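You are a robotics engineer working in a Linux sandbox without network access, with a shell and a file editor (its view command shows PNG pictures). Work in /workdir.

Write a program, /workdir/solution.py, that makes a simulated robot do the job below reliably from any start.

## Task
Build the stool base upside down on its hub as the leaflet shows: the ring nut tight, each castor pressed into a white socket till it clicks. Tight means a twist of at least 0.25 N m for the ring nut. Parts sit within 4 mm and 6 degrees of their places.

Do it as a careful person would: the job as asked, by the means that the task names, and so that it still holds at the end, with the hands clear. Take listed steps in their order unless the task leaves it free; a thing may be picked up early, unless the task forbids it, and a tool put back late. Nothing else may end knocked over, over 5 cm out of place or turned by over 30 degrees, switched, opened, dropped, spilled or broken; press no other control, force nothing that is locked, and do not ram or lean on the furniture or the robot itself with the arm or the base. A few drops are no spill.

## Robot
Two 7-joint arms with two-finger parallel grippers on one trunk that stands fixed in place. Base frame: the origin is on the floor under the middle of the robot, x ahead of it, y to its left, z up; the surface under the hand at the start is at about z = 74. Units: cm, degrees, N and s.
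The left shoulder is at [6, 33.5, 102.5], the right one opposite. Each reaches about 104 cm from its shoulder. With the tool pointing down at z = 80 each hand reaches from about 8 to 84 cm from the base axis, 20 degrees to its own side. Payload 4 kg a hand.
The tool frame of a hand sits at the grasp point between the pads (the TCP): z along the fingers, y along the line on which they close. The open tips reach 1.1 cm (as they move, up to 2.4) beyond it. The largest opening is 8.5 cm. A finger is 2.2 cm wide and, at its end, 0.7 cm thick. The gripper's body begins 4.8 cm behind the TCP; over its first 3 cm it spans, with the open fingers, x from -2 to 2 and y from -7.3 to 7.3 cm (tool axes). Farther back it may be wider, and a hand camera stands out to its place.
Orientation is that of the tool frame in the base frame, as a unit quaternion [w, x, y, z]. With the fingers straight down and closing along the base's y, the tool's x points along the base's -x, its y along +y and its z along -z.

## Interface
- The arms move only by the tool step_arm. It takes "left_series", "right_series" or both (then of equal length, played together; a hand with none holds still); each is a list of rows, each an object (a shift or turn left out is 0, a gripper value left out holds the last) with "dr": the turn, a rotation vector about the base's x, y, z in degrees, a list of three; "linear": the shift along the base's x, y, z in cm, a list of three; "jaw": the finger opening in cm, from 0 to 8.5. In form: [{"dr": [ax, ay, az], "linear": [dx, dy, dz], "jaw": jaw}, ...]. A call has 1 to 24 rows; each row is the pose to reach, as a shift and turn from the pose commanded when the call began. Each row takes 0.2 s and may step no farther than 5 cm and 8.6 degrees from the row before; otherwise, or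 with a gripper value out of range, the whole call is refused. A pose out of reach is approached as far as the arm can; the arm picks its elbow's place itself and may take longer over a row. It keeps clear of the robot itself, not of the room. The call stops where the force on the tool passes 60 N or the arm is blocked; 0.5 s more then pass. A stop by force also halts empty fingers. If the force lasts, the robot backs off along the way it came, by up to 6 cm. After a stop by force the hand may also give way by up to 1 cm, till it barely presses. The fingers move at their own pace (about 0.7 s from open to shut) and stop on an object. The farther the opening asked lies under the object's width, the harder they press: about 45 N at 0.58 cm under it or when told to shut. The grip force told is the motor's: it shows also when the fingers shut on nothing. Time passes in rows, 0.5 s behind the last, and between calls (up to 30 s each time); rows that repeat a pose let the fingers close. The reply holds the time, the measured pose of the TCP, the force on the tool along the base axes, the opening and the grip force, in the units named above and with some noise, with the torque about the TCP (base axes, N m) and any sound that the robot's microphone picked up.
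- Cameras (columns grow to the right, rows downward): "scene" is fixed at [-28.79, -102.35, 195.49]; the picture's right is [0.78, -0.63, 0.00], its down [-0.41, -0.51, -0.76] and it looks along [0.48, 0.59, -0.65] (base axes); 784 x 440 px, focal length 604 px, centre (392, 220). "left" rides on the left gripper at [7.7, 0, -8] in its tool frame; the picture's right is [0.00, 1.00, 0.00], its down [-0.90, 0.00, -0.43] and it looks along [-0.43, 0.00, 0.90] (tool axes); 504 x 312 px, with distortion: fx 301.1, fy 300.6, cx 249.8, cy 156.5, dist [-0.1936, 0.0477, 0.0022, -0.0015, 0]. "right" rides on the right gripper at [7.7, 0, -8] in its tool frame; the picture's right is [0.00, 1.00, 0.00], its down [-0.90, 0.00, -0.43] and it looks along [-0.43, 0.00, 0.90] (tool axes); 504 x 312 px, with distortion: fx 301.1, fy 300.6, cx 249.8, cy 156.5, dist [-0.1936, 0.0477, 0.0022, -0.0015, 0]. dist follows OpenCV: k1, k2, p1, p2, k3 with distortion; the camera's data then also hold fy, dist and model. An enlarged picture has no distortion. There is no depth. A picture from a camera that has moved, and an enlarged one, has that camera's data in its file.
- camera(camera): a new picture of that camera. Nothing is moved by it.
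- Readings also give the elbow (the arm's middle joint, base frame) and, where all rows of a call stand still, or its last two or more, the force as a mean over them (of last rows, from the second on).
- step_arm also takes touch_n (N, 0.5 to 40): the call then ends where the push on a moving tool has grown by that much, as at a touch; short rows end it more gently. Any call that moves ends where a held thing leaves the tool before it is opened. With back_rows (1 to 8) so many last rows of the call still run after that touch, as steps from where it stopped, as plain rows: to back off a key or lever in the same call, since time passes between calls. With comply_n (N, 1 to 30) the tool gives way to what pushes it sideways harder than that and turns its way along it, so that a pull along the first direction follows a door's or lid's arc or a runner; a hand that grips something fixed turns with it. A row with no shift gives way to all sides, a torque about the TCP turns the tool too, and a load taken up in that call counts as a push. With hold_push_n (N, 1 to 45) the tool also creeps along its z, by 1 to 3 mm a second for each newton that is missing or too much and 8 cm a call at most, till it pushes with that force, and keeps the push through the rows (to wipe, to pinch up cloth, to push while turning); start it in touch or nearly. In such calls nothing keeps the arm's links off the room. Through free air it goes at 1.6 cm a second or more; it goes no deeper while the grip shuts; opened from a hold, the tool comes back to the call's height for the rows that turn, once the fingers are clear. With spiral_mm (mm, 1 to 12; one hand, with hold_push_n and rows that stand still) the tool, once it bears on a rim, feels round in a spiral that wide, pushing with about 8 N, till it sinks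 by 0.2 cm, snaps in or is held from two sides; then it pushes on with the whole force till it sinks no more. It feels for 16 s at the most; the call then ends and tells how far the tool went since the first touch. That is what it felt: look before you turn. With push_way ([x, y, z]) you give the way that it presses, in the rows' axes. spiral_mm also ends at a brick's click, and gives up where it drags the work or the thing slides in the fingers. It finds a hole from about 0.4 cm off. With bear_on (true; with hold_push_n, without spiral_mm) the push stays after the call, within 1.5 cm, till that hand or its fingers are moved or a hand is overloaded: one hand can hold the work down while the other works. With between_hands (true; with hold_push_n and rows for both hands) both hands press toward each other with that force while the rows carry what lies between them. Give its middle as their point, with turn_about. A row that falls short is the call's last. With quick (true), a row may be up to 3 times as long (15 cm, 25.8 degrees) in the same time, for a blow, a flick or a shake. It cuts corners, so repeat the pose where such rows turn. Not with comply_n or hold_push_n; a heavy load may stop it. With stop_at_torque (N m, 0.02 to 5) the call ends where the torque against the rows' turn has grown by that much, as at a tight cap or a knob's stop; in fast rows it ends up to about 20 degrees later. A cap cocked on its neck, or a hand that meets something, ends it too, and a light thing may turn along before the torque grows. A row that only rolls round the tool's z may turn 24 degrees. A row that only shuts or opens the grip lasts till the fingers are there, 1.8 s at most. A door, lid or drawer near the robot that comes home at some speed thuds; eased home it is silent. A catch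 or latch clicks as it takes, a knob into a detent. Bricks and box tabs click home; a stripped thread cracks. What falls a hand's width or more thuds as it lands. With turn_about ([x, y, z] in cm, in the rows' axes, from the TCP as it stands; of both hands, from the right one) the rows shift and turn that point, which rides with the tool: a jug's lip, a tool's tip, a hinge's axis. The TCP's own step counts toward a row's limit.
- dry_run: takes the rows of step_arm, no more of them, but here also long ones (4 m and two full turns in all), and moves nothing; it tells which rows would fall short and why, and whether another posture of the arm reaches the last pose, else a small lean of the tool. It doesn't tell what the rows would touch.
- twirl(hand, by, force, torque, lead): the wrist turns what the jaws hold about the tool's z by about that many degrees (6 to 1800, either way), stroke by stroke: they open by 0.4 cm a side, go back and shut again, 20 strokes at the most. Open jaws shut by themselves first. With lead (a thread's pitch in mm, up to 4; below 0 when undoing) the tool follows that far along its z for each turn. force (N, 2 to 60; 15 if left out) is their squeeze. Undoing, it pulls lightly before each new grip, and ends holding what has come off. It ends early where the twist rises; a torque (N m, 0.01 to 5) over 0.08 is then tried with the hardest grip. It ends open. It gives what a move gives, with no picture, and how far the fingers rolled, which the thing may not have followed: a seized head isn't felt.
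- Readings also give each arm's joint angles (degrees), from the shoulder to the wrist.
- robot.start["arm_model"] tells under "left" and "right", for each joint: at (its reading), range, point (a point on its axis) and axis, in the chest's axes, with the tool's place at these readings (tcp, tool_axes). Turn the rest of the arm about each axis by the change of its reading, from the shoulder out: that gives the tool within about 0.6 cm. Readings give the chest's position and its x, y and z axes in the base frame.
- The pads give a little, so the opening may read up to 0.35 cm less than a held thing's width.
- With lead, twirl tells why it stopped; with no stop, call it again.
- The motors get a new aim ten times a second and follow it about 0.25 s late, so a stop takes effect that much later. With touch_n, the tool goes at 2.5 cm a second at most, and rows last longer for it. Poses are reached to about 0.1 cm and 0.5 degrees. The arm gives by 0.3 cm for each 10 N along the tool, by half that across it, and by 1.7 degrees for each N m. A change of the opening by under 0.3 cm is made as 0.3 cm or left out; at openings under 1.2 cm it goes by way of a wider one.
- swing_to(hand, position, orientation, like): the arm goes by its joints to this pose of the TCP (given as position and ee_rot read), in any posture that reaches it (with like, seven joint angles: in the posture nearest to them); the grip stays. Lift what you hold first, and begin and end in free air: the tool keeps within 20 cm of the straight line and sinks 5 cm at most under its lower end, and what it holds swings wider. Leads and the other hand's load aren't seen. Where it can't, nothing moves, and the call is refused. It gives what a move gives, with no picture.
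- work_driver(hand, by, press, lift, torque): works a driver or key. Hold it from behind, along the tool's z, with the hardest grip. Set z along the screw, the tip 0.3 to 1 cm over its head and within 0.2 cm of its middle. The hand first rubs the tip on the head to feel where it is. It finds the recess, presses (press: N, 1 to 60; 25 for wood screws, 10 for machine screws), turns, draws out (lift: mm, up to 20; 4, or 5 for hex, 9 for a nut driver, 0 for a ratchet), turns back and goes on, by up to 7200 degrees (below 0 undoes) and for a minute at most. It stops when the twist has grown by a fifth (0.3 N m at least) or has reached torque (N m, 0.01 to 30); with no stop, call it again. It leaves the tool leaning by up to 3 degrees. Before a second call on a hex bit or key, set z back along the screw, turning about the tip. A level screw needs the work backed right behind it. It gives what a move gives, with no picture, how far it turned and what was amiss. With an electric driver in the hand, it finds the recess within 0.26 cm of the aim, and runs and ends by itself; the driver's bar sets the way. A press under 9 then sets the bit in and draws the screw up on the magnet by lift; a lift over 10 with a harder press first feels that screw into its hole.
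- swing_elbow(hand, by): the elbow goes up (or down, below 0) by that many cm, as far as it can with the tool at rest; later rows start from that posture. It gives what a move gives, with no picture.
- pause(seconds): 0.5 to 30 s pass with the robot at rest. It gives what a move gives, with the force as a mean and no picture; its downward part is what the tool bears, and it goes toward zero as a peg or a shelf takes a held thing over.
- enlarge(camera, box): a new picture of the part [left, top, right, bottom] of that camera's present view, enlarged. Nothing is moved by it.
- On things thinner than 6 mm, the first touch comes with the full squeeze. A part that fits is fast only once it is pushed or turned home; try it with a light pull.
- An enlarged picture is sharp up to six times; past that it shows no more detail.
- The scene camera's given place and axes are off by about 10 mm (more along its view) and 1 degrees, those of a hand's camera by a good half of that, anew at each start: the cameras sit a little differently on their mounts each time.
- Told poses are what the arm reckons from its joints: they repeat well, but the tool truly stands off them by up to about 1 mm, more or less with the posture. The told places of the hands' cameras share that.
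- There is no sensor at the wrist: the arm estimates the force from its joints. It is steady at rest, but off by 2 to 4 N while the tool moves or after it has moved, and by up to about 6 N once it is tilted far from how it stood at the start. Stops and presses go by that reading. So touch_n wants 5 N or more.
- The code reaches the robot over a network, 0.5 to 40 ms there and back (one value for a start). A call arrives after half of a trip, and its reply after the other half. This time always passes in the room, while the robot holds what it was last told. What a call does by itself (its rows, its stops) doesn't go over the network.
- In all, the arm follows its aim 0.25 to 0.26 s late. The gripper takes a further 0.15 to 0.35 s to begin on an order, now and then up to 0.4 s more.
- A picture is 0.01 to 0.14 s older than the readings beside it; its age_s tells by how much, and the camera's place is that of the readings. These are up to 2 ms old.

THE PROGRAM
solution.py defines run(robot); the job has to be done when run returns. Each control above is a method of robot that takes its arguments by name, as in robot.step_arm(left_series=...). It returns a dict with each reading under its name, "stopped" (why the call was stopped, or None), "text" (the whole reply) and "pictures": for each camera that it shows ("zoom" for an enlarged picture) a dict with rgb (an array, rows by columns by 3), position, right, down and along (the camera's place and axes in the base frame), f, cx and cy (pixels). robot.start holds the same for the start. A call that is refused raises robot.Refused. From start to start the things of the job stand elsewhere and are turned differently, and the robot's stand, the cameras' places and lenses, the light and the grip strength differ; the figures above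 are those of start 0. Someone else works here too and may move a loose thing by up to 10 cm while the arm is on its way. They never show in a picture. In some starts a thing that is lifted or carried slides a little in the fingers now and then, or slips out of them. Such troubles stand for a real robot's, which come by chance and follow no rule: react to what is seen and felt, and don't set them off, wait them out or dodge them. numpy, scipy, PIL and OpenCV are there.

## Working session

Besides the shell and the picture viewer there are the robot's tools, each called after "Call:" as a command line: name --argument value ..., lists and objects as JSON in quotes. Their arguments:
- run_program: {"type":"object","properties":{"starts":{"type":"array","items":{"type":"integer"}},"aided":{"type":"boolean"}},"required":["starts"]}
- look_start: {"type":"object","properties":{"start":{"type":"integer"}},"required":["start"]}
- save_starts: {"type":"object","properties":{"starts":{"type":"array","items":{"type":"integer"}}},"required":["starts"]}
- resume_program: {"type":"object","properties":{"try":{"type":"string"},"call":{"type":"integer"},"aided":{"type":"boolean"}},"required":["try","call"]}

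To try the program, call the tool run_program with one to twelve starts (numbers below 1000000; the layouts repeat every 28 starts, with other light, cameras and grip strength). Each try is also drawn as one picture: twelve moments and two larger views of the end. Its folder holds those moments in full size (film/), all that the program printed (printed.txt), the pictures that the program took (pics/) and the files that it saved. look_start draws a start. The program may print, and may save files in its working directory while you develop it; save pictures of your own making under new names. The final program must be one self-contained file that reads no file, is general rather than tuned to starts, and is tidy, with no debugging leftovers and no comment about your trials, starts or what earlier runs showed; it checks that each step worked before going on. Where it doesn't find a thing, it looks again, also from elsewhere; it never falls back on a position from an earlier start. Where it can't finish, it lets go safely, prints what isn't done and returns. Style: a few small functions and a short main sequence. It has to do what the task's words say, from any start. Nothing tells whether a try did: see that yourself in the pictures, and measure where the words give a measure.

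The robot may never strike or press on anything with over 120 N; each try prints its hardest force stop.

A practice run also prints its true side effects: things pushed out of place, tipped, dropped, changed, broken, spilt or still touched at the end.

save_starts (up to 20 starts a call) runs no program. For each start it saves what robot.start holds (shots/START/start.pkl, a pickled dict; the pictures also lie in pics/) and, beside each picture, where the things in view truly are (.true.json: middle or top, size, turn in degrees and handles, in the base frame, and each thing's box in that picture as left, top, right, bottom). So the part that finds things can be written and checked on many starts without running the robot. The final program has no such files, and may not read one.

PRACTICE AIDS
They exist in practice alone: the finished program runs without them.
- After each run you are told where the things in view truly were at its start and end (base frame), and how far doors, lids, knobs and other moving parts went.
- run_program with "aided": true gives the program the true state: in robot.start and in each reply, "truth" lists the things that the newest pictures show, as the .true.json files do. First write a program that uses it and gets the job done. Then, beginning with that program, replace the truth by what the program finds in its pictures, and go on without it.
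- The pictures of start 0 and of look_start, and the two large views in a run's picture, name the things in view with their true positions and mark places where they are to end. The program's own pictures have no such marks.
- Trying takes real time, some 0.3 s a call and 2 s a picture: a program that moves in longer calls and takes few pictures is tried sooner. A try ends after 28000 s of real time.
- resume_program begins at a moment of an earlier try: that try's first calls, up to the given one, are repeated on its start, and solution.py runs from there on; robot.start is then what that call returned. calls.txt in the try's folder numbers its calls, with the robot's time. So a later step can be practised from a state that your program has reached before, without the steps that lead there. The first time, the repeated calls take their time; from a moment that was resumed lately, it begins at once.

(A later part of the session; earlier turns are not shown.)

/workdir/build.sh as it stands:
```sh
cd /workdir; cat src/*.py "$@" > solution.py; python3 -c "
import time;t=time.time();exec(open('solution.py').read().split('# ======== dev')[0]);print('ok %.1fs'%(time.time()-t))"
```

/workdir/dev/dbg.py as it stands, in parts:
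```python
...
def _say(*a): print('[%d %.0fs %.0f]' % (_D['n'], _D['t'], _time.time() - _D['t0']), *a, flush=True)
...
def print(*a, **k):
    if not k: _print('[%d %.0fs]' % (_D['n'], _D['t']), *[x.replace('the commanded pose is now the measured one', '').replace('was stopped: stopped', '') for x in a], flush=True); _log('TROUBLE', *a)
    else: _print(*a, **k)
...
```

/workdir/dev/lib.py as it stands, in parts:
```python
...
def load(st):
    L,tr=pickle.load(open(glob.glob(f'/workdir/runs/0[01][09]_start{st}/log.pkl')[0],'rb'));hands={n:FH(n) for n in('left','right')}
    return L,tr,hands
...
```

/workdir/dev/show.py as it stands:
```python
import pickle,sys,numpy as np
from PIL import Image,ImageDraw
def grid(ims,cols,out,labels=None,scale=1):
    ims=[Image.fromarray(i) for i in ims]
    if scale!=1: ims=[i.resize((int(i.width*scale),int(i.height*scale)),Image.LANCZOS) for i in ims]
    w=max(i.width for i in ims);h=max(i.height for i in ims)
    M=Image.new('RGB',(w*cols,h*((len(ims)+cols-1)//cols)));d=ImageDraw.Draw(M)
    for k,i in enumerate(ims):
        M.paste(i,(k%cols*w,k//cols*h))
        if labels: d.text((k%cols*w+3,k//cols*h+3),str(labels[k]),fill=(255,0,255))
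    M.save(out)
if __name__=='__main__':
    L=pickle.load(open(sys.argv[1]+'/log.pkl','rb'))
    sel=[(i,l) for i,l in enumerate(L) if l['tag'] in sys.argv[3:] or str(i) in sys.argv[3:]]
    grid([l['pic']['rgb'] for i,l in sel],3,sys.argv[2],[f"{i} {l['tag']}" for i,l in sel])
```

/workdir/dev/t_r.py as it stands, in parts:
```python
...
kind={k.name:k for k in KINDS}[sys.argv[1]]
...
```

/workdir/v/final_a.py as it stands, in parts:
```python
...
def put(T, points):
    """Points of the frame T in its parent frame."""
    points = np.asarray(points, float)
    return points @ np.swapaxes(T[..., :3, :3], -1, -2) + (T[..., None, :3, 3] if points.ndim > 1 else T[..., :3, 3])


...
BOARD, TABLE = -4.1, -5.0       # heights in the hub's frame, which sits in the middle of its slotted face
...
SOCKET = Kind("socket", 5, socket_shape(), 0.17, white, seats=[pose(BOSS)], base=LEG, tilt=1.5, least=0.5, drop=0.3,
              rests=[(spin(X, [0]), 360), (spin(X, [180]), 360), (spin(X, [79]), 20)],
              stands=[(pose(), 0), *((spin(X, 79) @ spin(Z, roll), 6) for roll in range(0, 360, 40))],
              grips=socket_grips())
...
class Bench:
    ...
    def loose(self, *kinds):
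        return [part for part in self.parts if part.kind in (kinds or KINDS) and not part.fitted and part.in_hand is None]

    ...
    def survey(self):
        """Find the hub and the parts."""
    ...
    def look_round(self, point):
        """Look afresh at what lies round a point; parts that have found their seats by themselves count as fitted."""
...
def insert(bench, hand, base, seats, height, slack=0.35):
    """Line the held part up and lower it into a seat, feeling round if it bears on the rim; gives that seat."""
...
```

```bash
cd /workdir
ls runs/031_start23 runs/031_start26; ls runs/031_start23/pics | wc -l; ls runs/031_start23/pics | head -20; head -30 runs/031_start23/calls.txt | cut -c1-200; cat dev/lib.py
```

```text
runs/031_start23:
calls.txt
film
film.png
pics
printed.txt
solution.py

runs/031_start26:
calls.txt
film
film.png
pics
printed.txt
solution.py
3544
000_left.json
000_left.png
000_right.json
000_right.png
000_scene.json
000_scene.png
006_zoom.json
006_zoom.png
007_zoom.json
007_zoom.png
008_zoom.json
008_zoom.png
009_zoom.json
009_zoom.png
013_zoom.json
013_zoom.png
014_zoom.json
014_zoom.png
015_zoom.json
015_zoom.png
1 14.4 s swing_to
2 24.3 s swing_to
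3 25.3 s pause
4 25.3 s enlarge
5 25.3 s enlarge
6 25.3 s enlarge
7 25.3 s enlarge
8 28.9 s swing_to
9 29.9 s pause
10 29.9 s enlarge
11 29.9 s enlarge
12 29.9 s enlarge
13 29.9 s enlarge
14 36.3 s swing_to
15 37.3 s pause
16 37.3 s enlarge
17 37.3 s enlarge
18 37.3 s enlarge
19 37.3 s enlarge
20 41.5 s swing_to
21 42.5 s pause
22 42.5 s enlarge
23 42.5 s enlarge
24 42.5 s enlarge
25 42.5 s enlarge
26 47.4 s swing_to
27 53.4 s swing_to
28 54.4 s pause
29 54.5 s enlarge
30 54.5 s enlarge
import sys,pickle,time,glob,os
os.environ['OMP_NUM_THREADS']=os.environ['OPENBLAS_NUM_THREADS']='1'
for f in sorted(glob.glob('/workdir/src/*.py')): exec(compile(open(f).read(),f,'exec'))
from show import grid
cv2.setNumThreads(1)
np.set_printoptions(precision=2,suppress=True,linewidth=170)
class FH:
    def __init__(s,n): s.name=n;s.mount=np.eye(4);s.white=np.ones(3,np.float32)*255*200;s.gap=8.5
def mkview(l,hands):
    h=hands[l['hand']];p=l['pics'][0];C=pose(p['position'],Rotation.from_matrix(np.transpose([p[k] for k in('right','down','along')])).as_rotvec(degrees=True));h.pose=l['T'] if 'exact' in l else C@inv(LENS);h.gap=l['gap']
    v=View(h,[{**p,'rgb':cv2.imdecode(p['rgb'],1)} for p in l['pics']]);v.tag=l['tag'];return v
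def load(st):
    L,tr=pickle.load(open(glob.glob(f'/workdir/runs/0[01][09]_start{st}/log.pkl')[0],'rb'));hands={n:FH(n) for n in('left','right')}
    return L,tr,hands
def draw(v,items,crop=None,scale=1,others=()):
    im=np.clip(v.image**2/255,0,255).astype(np.uint8)
    if scale!=1: im=cv2.resize(im,None,fx=scale,fy=scale,interpolation=cv2.INTER_CUBIC)
    for sh,T,*c in items:
        e=visible_edges(sh,T,v,others)
        for q in v.pixels(put(inv(v.camera)@T,e[:,:3])): cv2.circle(im,tuple(np.round(((q+.5)*scale-.5)*16).astype(int)),11,c[0] if c else (0,255,0),-1,cv2.LINE_AA,4)
    if crop is not None:
        p,r=crop;c=put(inv(v.camera),p);q=(v.pixels(c)+.5)*scale;R=int(r*v.f/c[2]*scale);im=cv2.getRectSubPix(im,(2*R,2*R),tuple(map(float,q)))
    return im
def box_places(lo,hi,step): return np.stack(np.meshgrid(*[np.arange(a,b+1e-6,step) for a,b in zip(lo,hi)]),-1).reshape(-1,3)
NAMES={'stool leg':'leg','white socket':'socket','clamp plate':'plate','stool castor':'castor'}
def world(st):
    cal=pickle.load(open('/workdir/dev/cal.pkl','rb'));L,tr,hands=load(st)
    for n in hands: hands[n].mount=cal[st][1][n]
    return cal[st][0],[mkview(l,hands) for l in L if l['tag']=='survey'],tr,hands,L
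```

```bash
cd /workdir; python3 - <<'E'
import json,glob,cv2,numpy as np
from PIL import Image
def tr(s): 
    d=json.load(open(f'shots/{s}/pics/000_scene.true.json')); return d
d=tr(23); print(json.dumps(d)[:900])
for a,b in ((0,28),(1,29),(3,31),(8,36)):
    try:
        A,B=tr(a),tr(b)
        g=lambda D:[ (t.get('name'),t.get('middle')) for t in (D if isinstance(D,list) else D.get('things',[]))]
        print(a,b,g(A)[:20]); print(g(B)[:20])
    except Exception as e: print(e)
E
cat runs/031_start23/pics/006_zoom.json; sed -n 30,110p runs/031_start23/calls.txt | awk '{printf "%s:%s ",$1,$4}'
```

```text
{"time_s": 0.0, "things": [{"name": "stool leg", "centre": [50.2, 44.8, 77.8], "size": [17.5, 3.0, 5.8], "yaw": 90.0, "tilt": 0, "foot_top_z": [74.9, 80.7], "box": [363, 78, 378, 127]}, {"name": "white socket", "centre": [64.0, -16.0, 76.1], "size": [2.3, 2.2, 2.4], "yaw": -104.0, "tilt": 0, "foot_top_z": [74.9, 77.3], "box": [394, 270, 404, 282]}, {"name": "stool leg", "centre": [56.3, 44.8, 77.8], "size": [17.5, 3.0, 5.8], "yaw": 90.0, "tilt": 0, "foot_top_z": [74.9, 80.7], "box": [383, 79, 396, 129]}, {"name": "white socket", "centre": [76.9, -22.2, 76.1], "size": [2.3, 2.2, 2.4], "yaw": 66.0, "tilt": 0, "foot_top_z": [74.9, 77.3], "box": [450, 298, 460, 311]}, {"name": "stool leg", "centre": [62.4, 44.8, 77.8], "size": [17.5, 3.0, 5.8], "yaw": 90.0, "tilt": 0, "foot_top_z": [74.9, 80.7], "box": [402, 80, 415, 130]}, {"name": "white socket", "centre": [82.1, -24.5, 76.1], "size": [2.3
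0 28 [('stool leg', None), ('white socket', None), ('stool leg', None), ('white socket', None), ('stool leg', None), ('white socket', None), ('stool leg', None), ('white socket', None), ('stool leg', None), ('white socket', None), ('clamp plate', None), ('stool castor', None), ('stool castor', None), ('stool castor', None), ('stool castor', None), ('stool castor', None)]
[('stool leg', None), ('white socket', None), ('stool leg', None), ('white socket', None), ('stool leg', None), ('white socket', None), ('stool leg', None), ('white socket', None), ('stool leg', None), ('white socket', None), ('clamp plate', None), ('stool castor', None), ('stool castor', None), ('stool castor', None), ('stool castor', None), ('stool castor', None)]
1 29 [('stool leg', None), ('white socket', None), ('stool leg', None), ('white socket', None), ('stool leg', None), ('white socket', None), ('stool leg', None), ('white socket', None), ('stool leg', None), ('white socket', None), ('clamp plate', None), ('stool castor', None), ('stool castor', None), ('stool castor', None), ('stool castor', None), ('stool castor', None)]
[('stool leg', None), ('white socket', None), ('stool leg', None), ('white socket', None), ('stool leg', None), ('white socket', None), ('stool leg', None), ('white socket', None), ('stool leg', None), ('white socket', None), ('clamp plate', None), ('stool castor', None), ('stool castor', None), ('stool castor', None), ('stool castor', None), ('stool castor', None)]
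3 31 [('stool leg', None), ('white socket', None), ('stool leg', None), ('white socket', None), ('stool leg', None), ('white socket', None), ('stool leg', None), ('white socket', None), ('stool leg', None), ('white socket', None), ('clamp plate', None), ('stool castor', None), ('stool castor', None), ('stool castor', None), ('stool castor', None), ('stool castor', None)]
[('stool leg', None), ('white socket', None), ('stool leg', None), ('white socket', None), ('stool leg', None), ('white socket', None), ('stool leg', None), ('white socket', None), ('stool leg', None), ('white socket', None), ('clamp plate', None), ('stool castor', None), ('stool castor', None), ('stool castor', None), ('stool castor', None), ('stool castor', None)]
[Errno 2] No such file or directory: 'shots/36/pics/000_scene.true.json'
{"position": [67.9, 2.94, 117.86], "right": [-0.0002, -1.0, -0.002], "down": [-0.9963, -0.0001, 0.0857], "along": [-0.0857, 0.0021, -0.9963], "f": 470.9, "cx": 476.3, "cy": 300.1, "age_s": 0.095}30:enlarge 31:enlarge 32:enlarge 33:swing_to 34:pause 35:enlarge 36:enlarge 37:enlarge 38:enlarge 39:swing_to 40:pause 41:enlarge 42:enlarge 43:enlarge 44:enlarge 45:swing_to 46:swing_to 47:pause 48:enlarge 49:enlarge 50:enlarge 51:enlarge 52:swing_to 53:pause 54:enlarge 55:enlarge 56:enlarge 57:enlarge 58:swing_to 59:pause 60:enlarge 61:enlarge 62:enlarge 63:enlarge 64:swing_to 65:pause 66:enlarge 67:enlarge 68:enlarge 69:enlarge 70:swing_to 71:swing_to 72:pause 73:enlarge 74:enlarge 75:enlarge 76:enlarge 77:swing_to 78:pause 79:enlarge 80:enlarge 81:enlarge 82:enlarge 83:swing_to 84:pause 85:enlarge 86:enlarge 87:enlarge 88:enlarge 89:swing_to 90:pause 91:enlarge 92:enlarge 93:enlarge 94:enlarge 95:swing_to 96:pause 97:enlarge 98:pause 99:enlarge 100:swing_to 101:step_arm 102:pause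 103:enlarge 104:enlarge 105:enlarge 106:enlarge 107:pause 108:enlarge 109:step_arm 110:step_arm 
```

View /workdir/runs/031_start23/film.png

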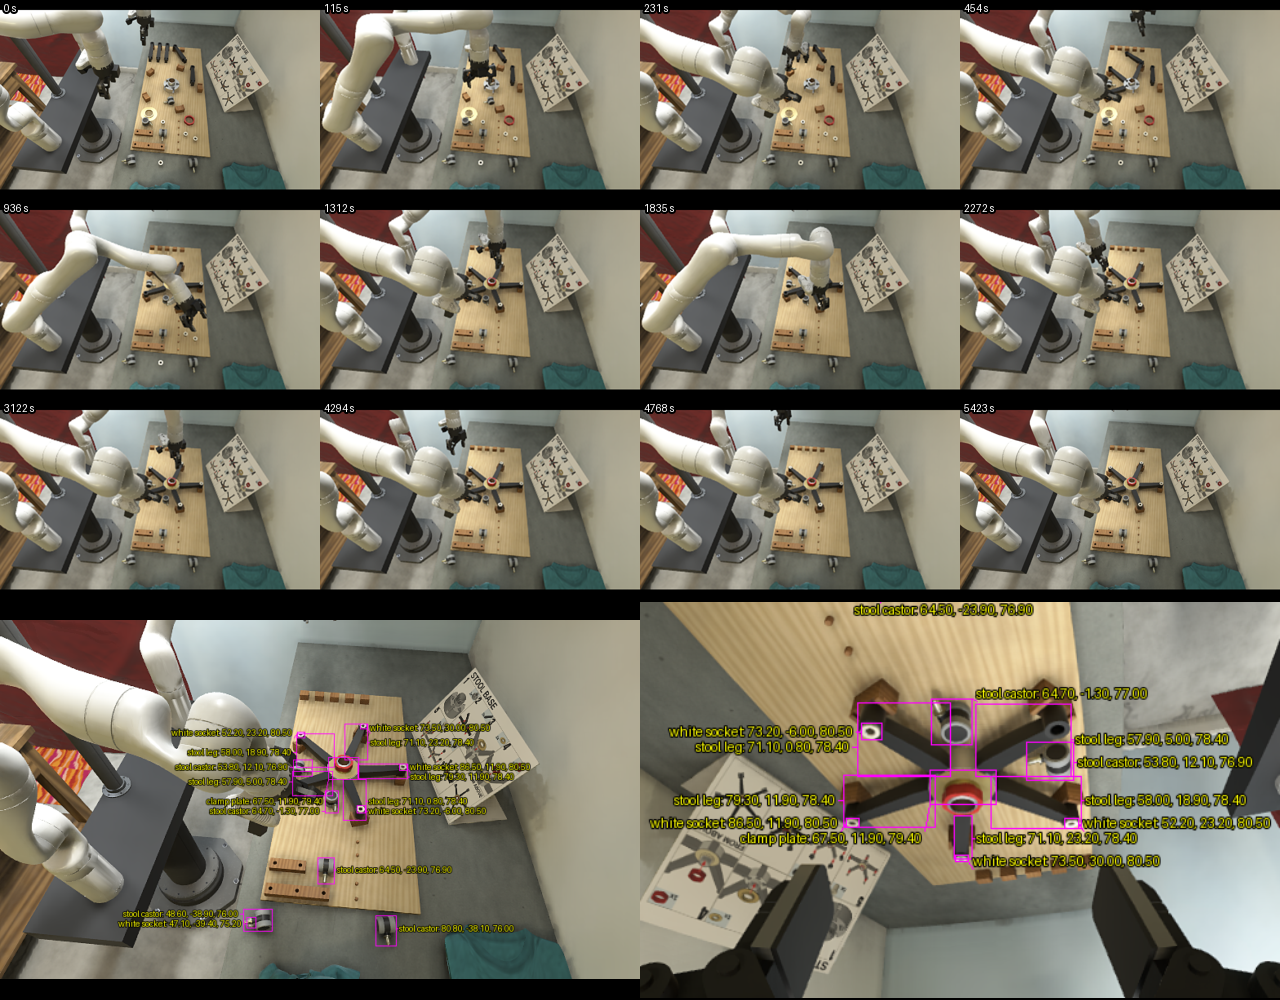

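View /workdir/runs/031_start26/film.png

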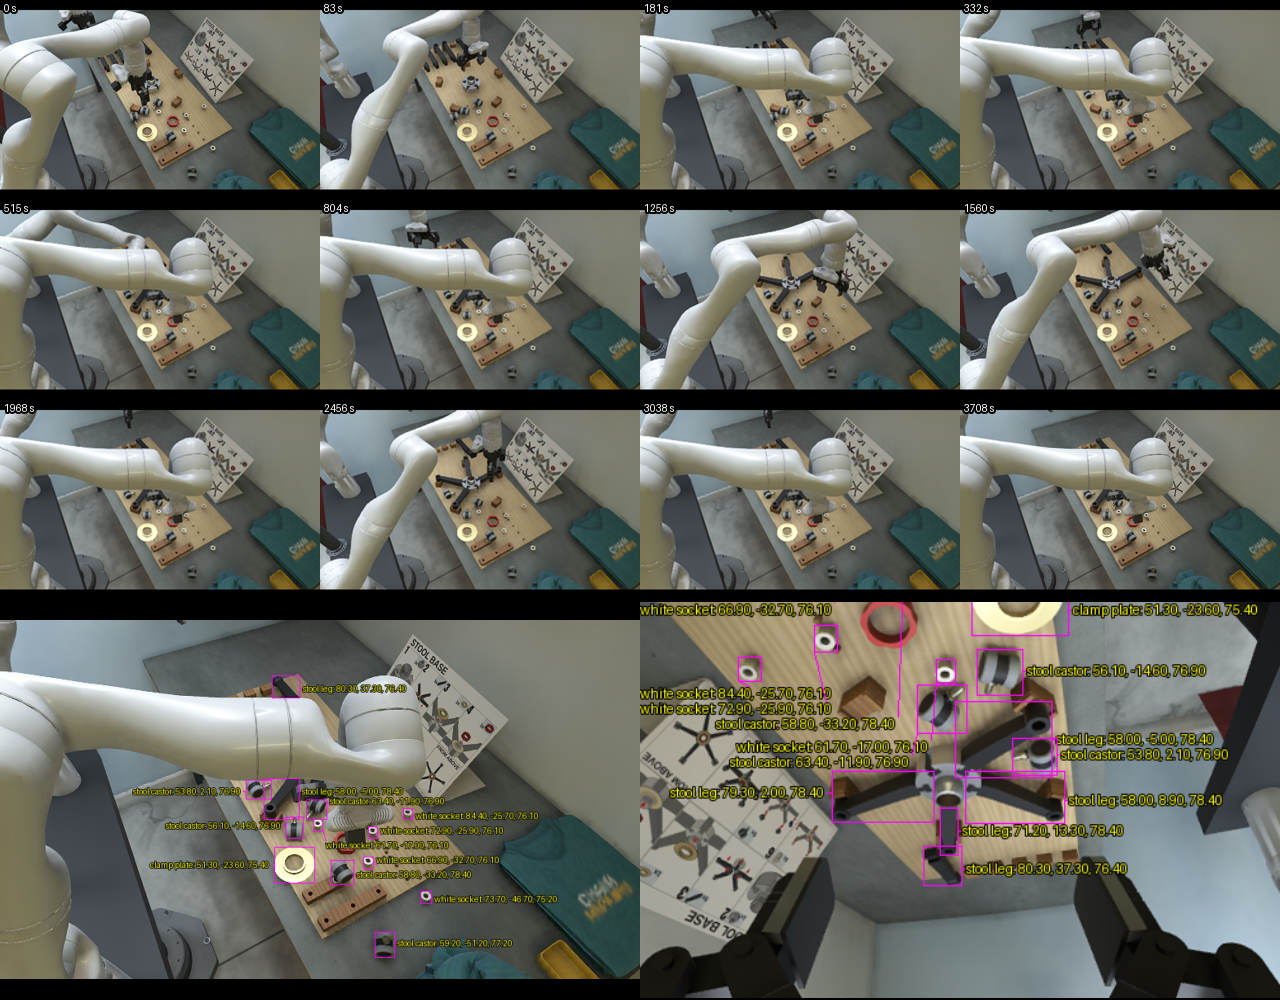

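```bash
cd /workdir; python3 - <<'E'
import json,glob
def tr(s): return json.load(open(f'shots/{s}/pics/000_scene.true.json'))['things']
for s in (23,26,21):
    print(s)
    for t in tr(s):
        if t['tilt'] or t['name']=='stool leg': print('  ',t['name'],t['centre'],t['yaw'],t['tilt'],t['size'],t['foot_top_z'])
for a,b in ((0,28),(1,29),(3,31)):
    print(a,b); print([t['centre'] for t in tr(a)][6:]); print([t['centre'] for t in tr(b)][6:])
import os
print(sorted(map(int,os.listdir('shots'))))
E
python3 - <<'E'
import json,glob,cv2,numpy as np,sys
sys.path.insert(0,'/workdir/dev')
from show import grid
def crops(run,p,r,maxn=12,upto=400):
    ims=[];labs=[]
    for f in sorted(glob.glob(f'/workdir/runs/{run}/pics/*_zoom.json'),key=lambda f:int(f.split('/')[-1].split('_')[0])):
        c=json.load(open(f));d=np.array(p)-c['position'];z=d@c['along']
        if z<5: continue
        u,v=c['f']*(d@c['right'])/z+c['cx'],c['f']*(d@c['down'])/z+c['cy']
        im=cv2.imread(f[:-5]+'.png');R=r*c['f']/z
        if R*.4<u<im.shape[1]-R*.4 and R*.4<v<im.shape[0]-R*.4 and z<55:
            ims.append(cv2.resize(cv2.getRectSubPix(im,(int(2*R),int(2*R)),(u,v)),(300,300),interpolation=cv2.INTER_CUBIC)[...,::-1].copy());labs.append(f.split('/')[-1][:4]+' %.0f'%z)
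            if len(ims)>=maxn: break
    return ims,labs
a,la=crops('031_start23',(47.1,-39.4,75.2),6,8)
b,lb=crops('031_start26',(80.3,37.3,76.4),13,8)
grid(a+b,4,'/workdir/v/a.png',la+lb,1)
E
```

```text
23
   stool leg [50.2, 44.8, 77.8] 90.0 0 [17.5, 3.0, 5.8] [74.9, 80.7]
   stool leg [56.3, 44.8, 77.8] 90.0 0 [17.5, 3.0, 5.8] [74.9, 80.7]
   stool leg [62.4, 44.8, 77.8] 90.0 0 [17.5, 3.0, 5.8] [74.9, 80.7]
   stool leg [72.4, 44.7, 77.8] 123.0 0 [17.5, 3.0, 5.8] [74.9, 80.7]
   white socket [47.1, -39.4, 75.2] 138.0 1 [2.3, 2.2, 2.4] [74.0, 76.4]
   stool leg [81.9, 23.3, 76.8] 89.0 11 [17.5, 3.0, 5.8] [72.3, 81.4]
   stool castor [48.6, -38.9, 76.0] 17.0 87 [4.2, 4.2, 6.6] [73.7, 78.3]
   stool castor [55.1, -17.7, 77.0] -131.0 90 [4.2, 4.2, 6.6] [74.9, 79.1]
   stool castor [80.8, -38.1, 76.0] 105.0 95 [4.2, 4.2, 6.6] [73.6, 78.4]
   stool castor [64.5, -23.9, 76.9] 84.0 95 [4.2, 4.2, 6.6] [74.5, 79.3]
   stool castor [66.5, -0.7, 76.9] 21.0 95 [4.2, 4.2, 6.6] [74.5, 79.3]
26
   stool leg [50.2, 34.8, 77.8] 90.0 0 [17.5, 3.0, 5.8] [74.9, 80.7]
   stool leg [56.3, 34.8, 77.8] 90.0 0 [17.5, 3.0, 5.8] [74.9, 80.7]
   stool leg [62.4, 34.8, 77.8] 90.0 0 [17.5, 3.0, 5.8] [74.9, 80.7]
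   stool leg [68.5, 34.8, 77.8] 90.0 0 [17.5, 3.0, 5.8] [74.9, 80.7]
   stool leg [80.3, 37.3, 76.4] 101.0 90 [17.5, 3.0, 5.8] [74.9, 77.9]
   stool castor [48.9, -14.6, 76.9] 74.0 95 [4.2, 4.2, 6.6] [74.5, 79.3]
   stool castor [56.5, -12.1, 76.9] -134.0 95 [4.2, 4.2, 6.6] [74.5, 79.3]
   stool castor [59.2, -51.2, 77.2] -35.0 153 [4.2, 4.2, 6.6] [73.3, 81.1]
   stool castor [58.8, -33.2, 78.4] 0.0 2 [4.2, 4.2, 6.6] [75.0, 81.8]
   stool castor [63.4, -11.9, 76.9] 23.0 95 [4.2, 4.2, 6.6] [74.5, 79.3]
21
   stool leg [50.2, 44.8, 77.8] 90.0 0 [17.5, 3.0, 5.8] [74.9, 80.7]
   stool leg [56.3, 44.8, 77.8] 90.0 0 [17.5, 3.0, 5.8] [74.9, 80.7]
   stool leg [62.4, 44.8, 77.8] 90.0 0 [17.5, 3.0, 5.8] [74.9, 80.7]
   stool leg [68.5, 44.8, 77.8] 90.0 0 [17.5, 3.0, 5.8] [74.9, 80.7]
   stool leg [80.2, 41.1, 76.8] 105.0 11 [17.5, 3.0, 5.8] [72.3, 81.4]
   stool castor [76.8, -36.6, 76.0] -34.0 95 [4.2, 4.2, 6.6] [73.6, 78.4]
   stool castor [58.7, -35.0, 76.0] -28.0 95 [4.2, 4.2, 6.6] [73.6, 78.4]
   stool castor [63.5, -7.0, 76.9] -175.0 95 [4.2, 4.2, 6.6] [74.5, 79.3]
   stool castor [62.0, -22.5, 76.9] 95.0 95 [4.2, 4.2, 6.6] [74.5, 79.3]
   stool castor [65.1, 0.7, 77.0] 21.0 101 [4.2, 4.2, 6.6] [74.4, 79.7]
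0 28
[[76.3, 36.5, 76.8], [74.6, -41.0, 75.2], [84.2, -9.0, 76.8], [78.0, -31.8, 76.1], [54.5, -17.8, 75.4], [53.2, -44.0, 76.0], [53.2, -21.2, 77.9], [67.2, -10.5, 76.9], [58.8, -28.2, 78.4], [66.5, -30.5, 77.0]]
[[76.2, 36.5, 76.8], [74.6, -41.0, 75.2], [84.2, -9.0, 76.8], [78.0, -31.8, 76.1], [54.5, -17.8, 75.4], [53.3, -44.0, 76.0], [53.2, -21.2, 77.9], [67.2, -10.4, 76.9], [58.8, -28.2, 78.4], [66.5, -30.5, 77.0]]
1 29
[[84.5, 25.9, 76.8], [77.7, -37.4, 75.2], [78.1, 47.1, 76.8], [76.5, -32.4, 76.1], [53.0, -14.5, 75.4], [45.5, -35.7, 76.0], [60.1, -25.9, 76.9], [62.3, -2.9, 76.9], [68.7, -22.5, 76.9], [65.1, -37.0, 76.0]]
[[84.5, 25.9, 76.8], [77.7, -37.4, 75.2], [78.1, 47.1, 76.8], [76.5, -32.4, 76.1], [53.0, -14.5, 75.4], [45.5, -35.7, 76.0], [60.1, -25.9, 76.9], [62.3, -2.9, 76.9], [68.7, -22.5, 76.9], [65.1, -37.0, 76.0]]
3 31
[[81.0, 14.3, 76.8], [79.5, -41.6, 76.1], [73.8, 35.4, 77.8], [63.6, -15.9, 76.1], [54.5, -22.8, 75.4], [61.4, -9.5, 76.9], [56.3, -32.0, 77.8], [67.2, -46.5, 76.0], [81.2, -33.2, 76.9], [64.8, -35.5, 76.9]]
[[81.0, 14.3, 76.8], [79.5, -41.6, 76.1], [73.8, 35.4, 77.8], [63.6, -15.9, 76.1], [54.5, -22.8, 75.4], [61.4, -9.5, 76.9], [56.3, -32.0, 77.8], [67.2, -46.5, 76.0], [81.2, -33.2, 76.9], [64.8, -35.5, 76.9]]
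[0, 1, 2, 3, 4, 5, 6, 7, 8, 9, 10, 11, 12, 13, 14, 15, 16, 17, 18, 19, 20, 21, 22, 23, 24, 25, 26, 27, 28, 29, 30, 31, 32, 33, 34, 35]
```

View /workdir/v/a.png

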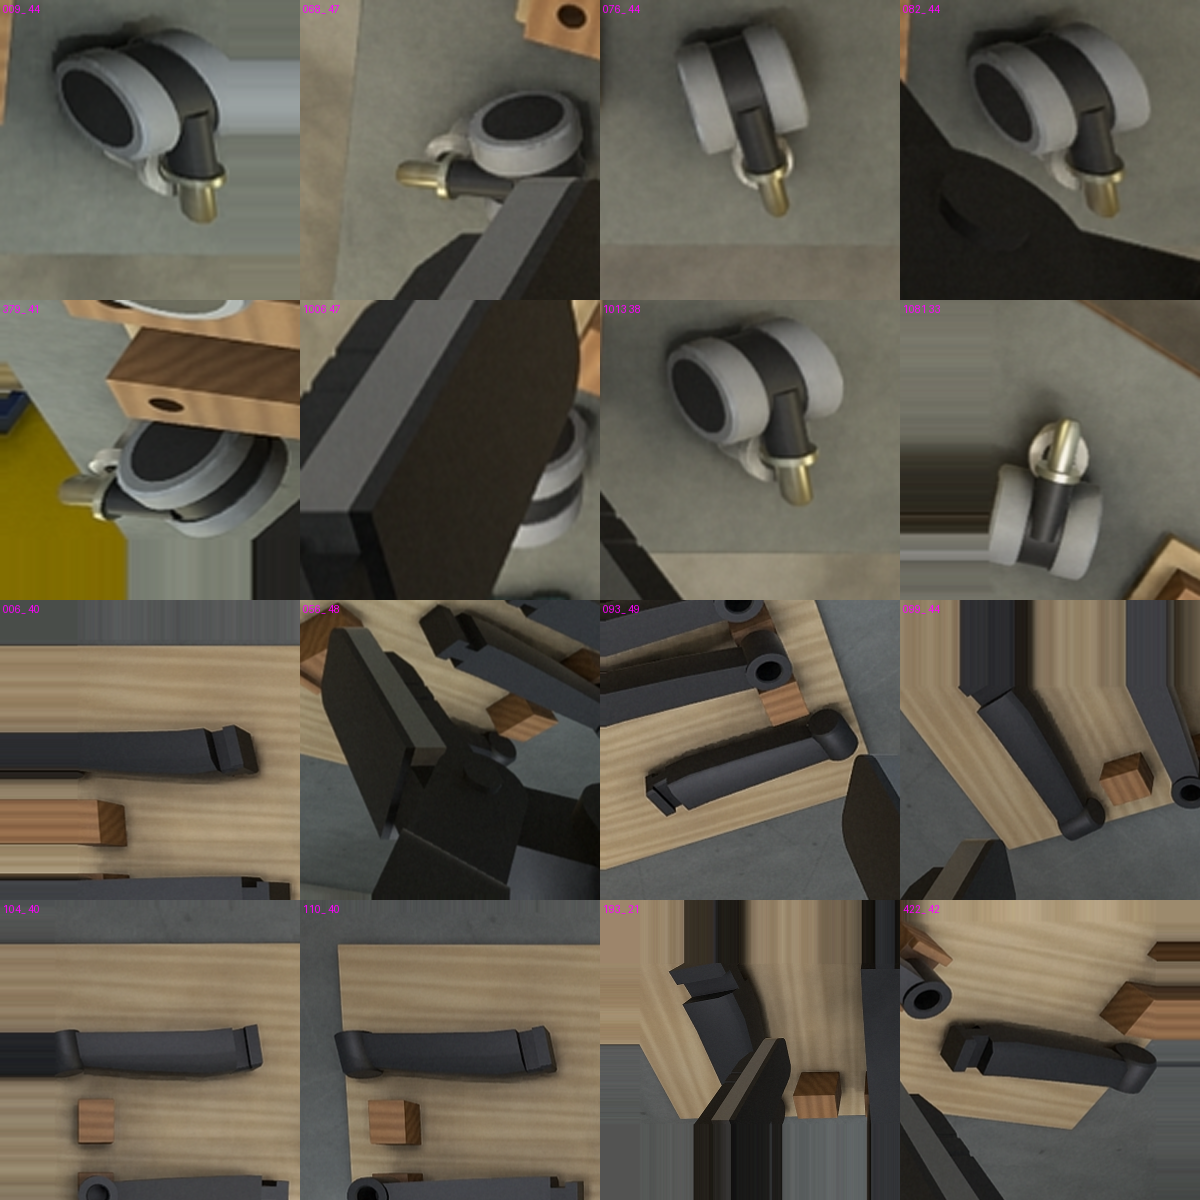

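```bash
cd /workdir; cat dev/stop.py dev/t_sw.py dev/t_r.py dev/all.sh; cat > dev/stop.py <<'E'

def _run(robot):
    b = Bench(robot); b.survey()
    _say([(p.kind.name, p.middle) for p in b.parts])
    if len(b.loose(SOCKET)) < 5:
        for spot in put(b.hub, [(-12, -48, BOARD)]): b.look_round(spot)
E
bash build.sh dev/dbg.py dev/stop.py
```

```text
STEPS = STEPS[:1]
from lib import *
def mkbench(run,n):
    st=int(glob.glob('/workdir/runs/%s*'%run)[0].split('start')[1])
    class R: start=pickle.load(open(f'/workdir/shots/{st}/start.pkl','rb'))
    b=Bench(R);S=pickle.load(open(glob.glob('/workdir/runs/%s*'%run)[0]+'/state%04d.pkl'%n,'rb'));b.set_hub(S['hub'])
    for d in S['parts']:
        kind=next(k for k in KINDS if k.name==d['kind']);p=Part(kind,kind.shape,d['pose']);vars(p).update({k:v for k,v in d.items() if k!='kind'});b.parts.append(p)
    for h,m,post,held in zip(b.hands,S['mounts'],S['posts'],S['held']): h.mount,h.post,h.held=m,post,None if held is None else b.parts[held]
    return b
if __name__=='__main__':
    b=mkbench('016',441)
    s=b.loose(SOCKET)[0];print(s.middle)
    leg=min([l for l in b.fitted(LEG) if l.middle[1]<-5],key=lambda l:-l.middle[0])
    p=b.plan(s,s.pose,leg.pose@pose(BOSS+1.2*Z)@YAWS);h=p.hand
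    A=raised(s.pose@p.grip.pose,HOVER);B=raised(p.goal@p.grip.pose,1.7)
    qa,qb=h.posture(A[None],HOVER)[0][0],h.posture(B[None],2.9)[0][0];print(qa,qb)
    st=h.robot.start;path=frame(st["chest position"],st["chest axes"])@forward(st['arm_model'][h.name],np.linspace(qa,qb,12));print(path[:,:3,3])
"""Monte Carlo: is there a way on from any resting pose?"""
from t_sw import *
rng=np.random.default_rng(int(sys.argv[2]))
kind={k.name:k for k in KINDS}[sys.argv[1]]
b=mkbench('025_start13',738)
b.parts=[p for p in b.parts if p.fitted and (kind in(SOCKET,CASTOR) or p.kind is LEG and kind is not LEG)]
leg=b.fitted(LEG)[0] if kind is not LEG else None
for n in range(int(sys.argv[3])):
    while True:
        xy=rng.uniform((-24,-58),(22,50));on=-19.5<xy[0] and -44.7<xy[1]<45
        R={SOCKET:[spin(X,0),spin(X,180),spin(X,79),spin(X,79)],CASTOR:[spin(Y,-95),spin(Y,62),spin(X,90),spin(X,-90)],LEG:[spin(Y,11),spin(X,90),spin(X,-90),spin(X,180)@spin(Y,8)],PLATE:[pose(),spin(X,170)],NUT:[pose(),spin(X,180),spin(X,90)]}[kind]
        j=rng.integers(len(R));T=b.hub@pose((*xy,BOARD if on else TABLE))@spin(Z,rng.uniform(0,360))@resting(kind.shape,[R[j]],360)[0]
        if clearance(put(T,kind.shape.skin),b.things()+b.bounds).min()>-0.1: break
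    p=Part(kind,kind.shape,tidied(kind,T));b.parts.append(p);txt='';t0=time.time()
    leg=b.fitted(LEG)[rng.integers(5)] if kind is not LEG else None
    goals={LEG:lambda:b.hub@SEATS[[rng.integers(5)]],PLATE:lambda:b.hub@YAWS,NUT:lambda:b.hub@raised(YAWS,2.93),SOCKET:lambda:leg.pose@raised(pose(BOSS)@YAWS,1),CASTOR:lambda:leg.pose@raised(pose(BOSS)@YAWS,.41)}[kind]()
    b.grab=lambda plan:True
    def pd(hand,goal): p.pose=goal
    b.put_down=pd
    def po(hand,grip):
        global txt
        T,g=b.meeting(hand,p,grip);o=b.other(hand);txt+=' pass %s %s lean %.0f %.0f'%(hand.name,put(T,p.shape.middle),angle((T@grip.held)[:3,2],-Z),angle((T@g.held)[:3,2],-Z));p.in_hand=inv(g.held);o.held=p;o.gap=g.width;p.pose=b.handiest(o,*b.free_places(p,p.in_hand));p.in_hand=o.held=None;o.gap=8.5
    b.pass_on=po
    for k in range(4):
        if b.plan(p,p.pose,goals): txt+=' OK';break
        if kind is LEG and p.pose[2,2]<.6 and (r:=b.relay([p],goals)):
            A,B=r;h=B.hand;p.in_hand=inv(B.grip.held);h.held=p;h.gap=3;t1=time.time();g=b.place_for(h);txt+=' OK relay %s %.1f %.1f %s place %s %.0f %.0fs'%(A.hand.name,A.cost,B.cost,put(A.goal,p.shape.middle),g[:3,3],angle(g[:3,2],Z),time.time()-t1);h.held=None;h.gap=8.5;break
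        if not b.set_aside(p,goals): txt+=' STUCK';break
        txt+=' ->%d'%angle(p.pose[:3,2],Z)
    print(kind.name,j,xy.round(),txt,'%.0fs'%(time.time()-t0),flush=True);b.parts.remove(p)
cd /workdir/dev; python3 t_all.py 0 1 2 3 4 5 6 > /tmp/a.txt 2>&1 & cd /workdir/dev; python3 t_all.py 7 8 9 10 11 12 15 >/tmp/b.txt 2>&1; wait; cat /tmp/a.txt /tmp/b.txt
python3 -c "
import pickle,glob;from show import grid
I=[(s,i) for s in [*range(13),15] for i in pickle.load(open(f'/tmp/all{s}.pkl','rb'))[1]]
I and grid([i for s,i in I],3,'../v/a.png',[s for s,i in I])"
ok 4.7s
```

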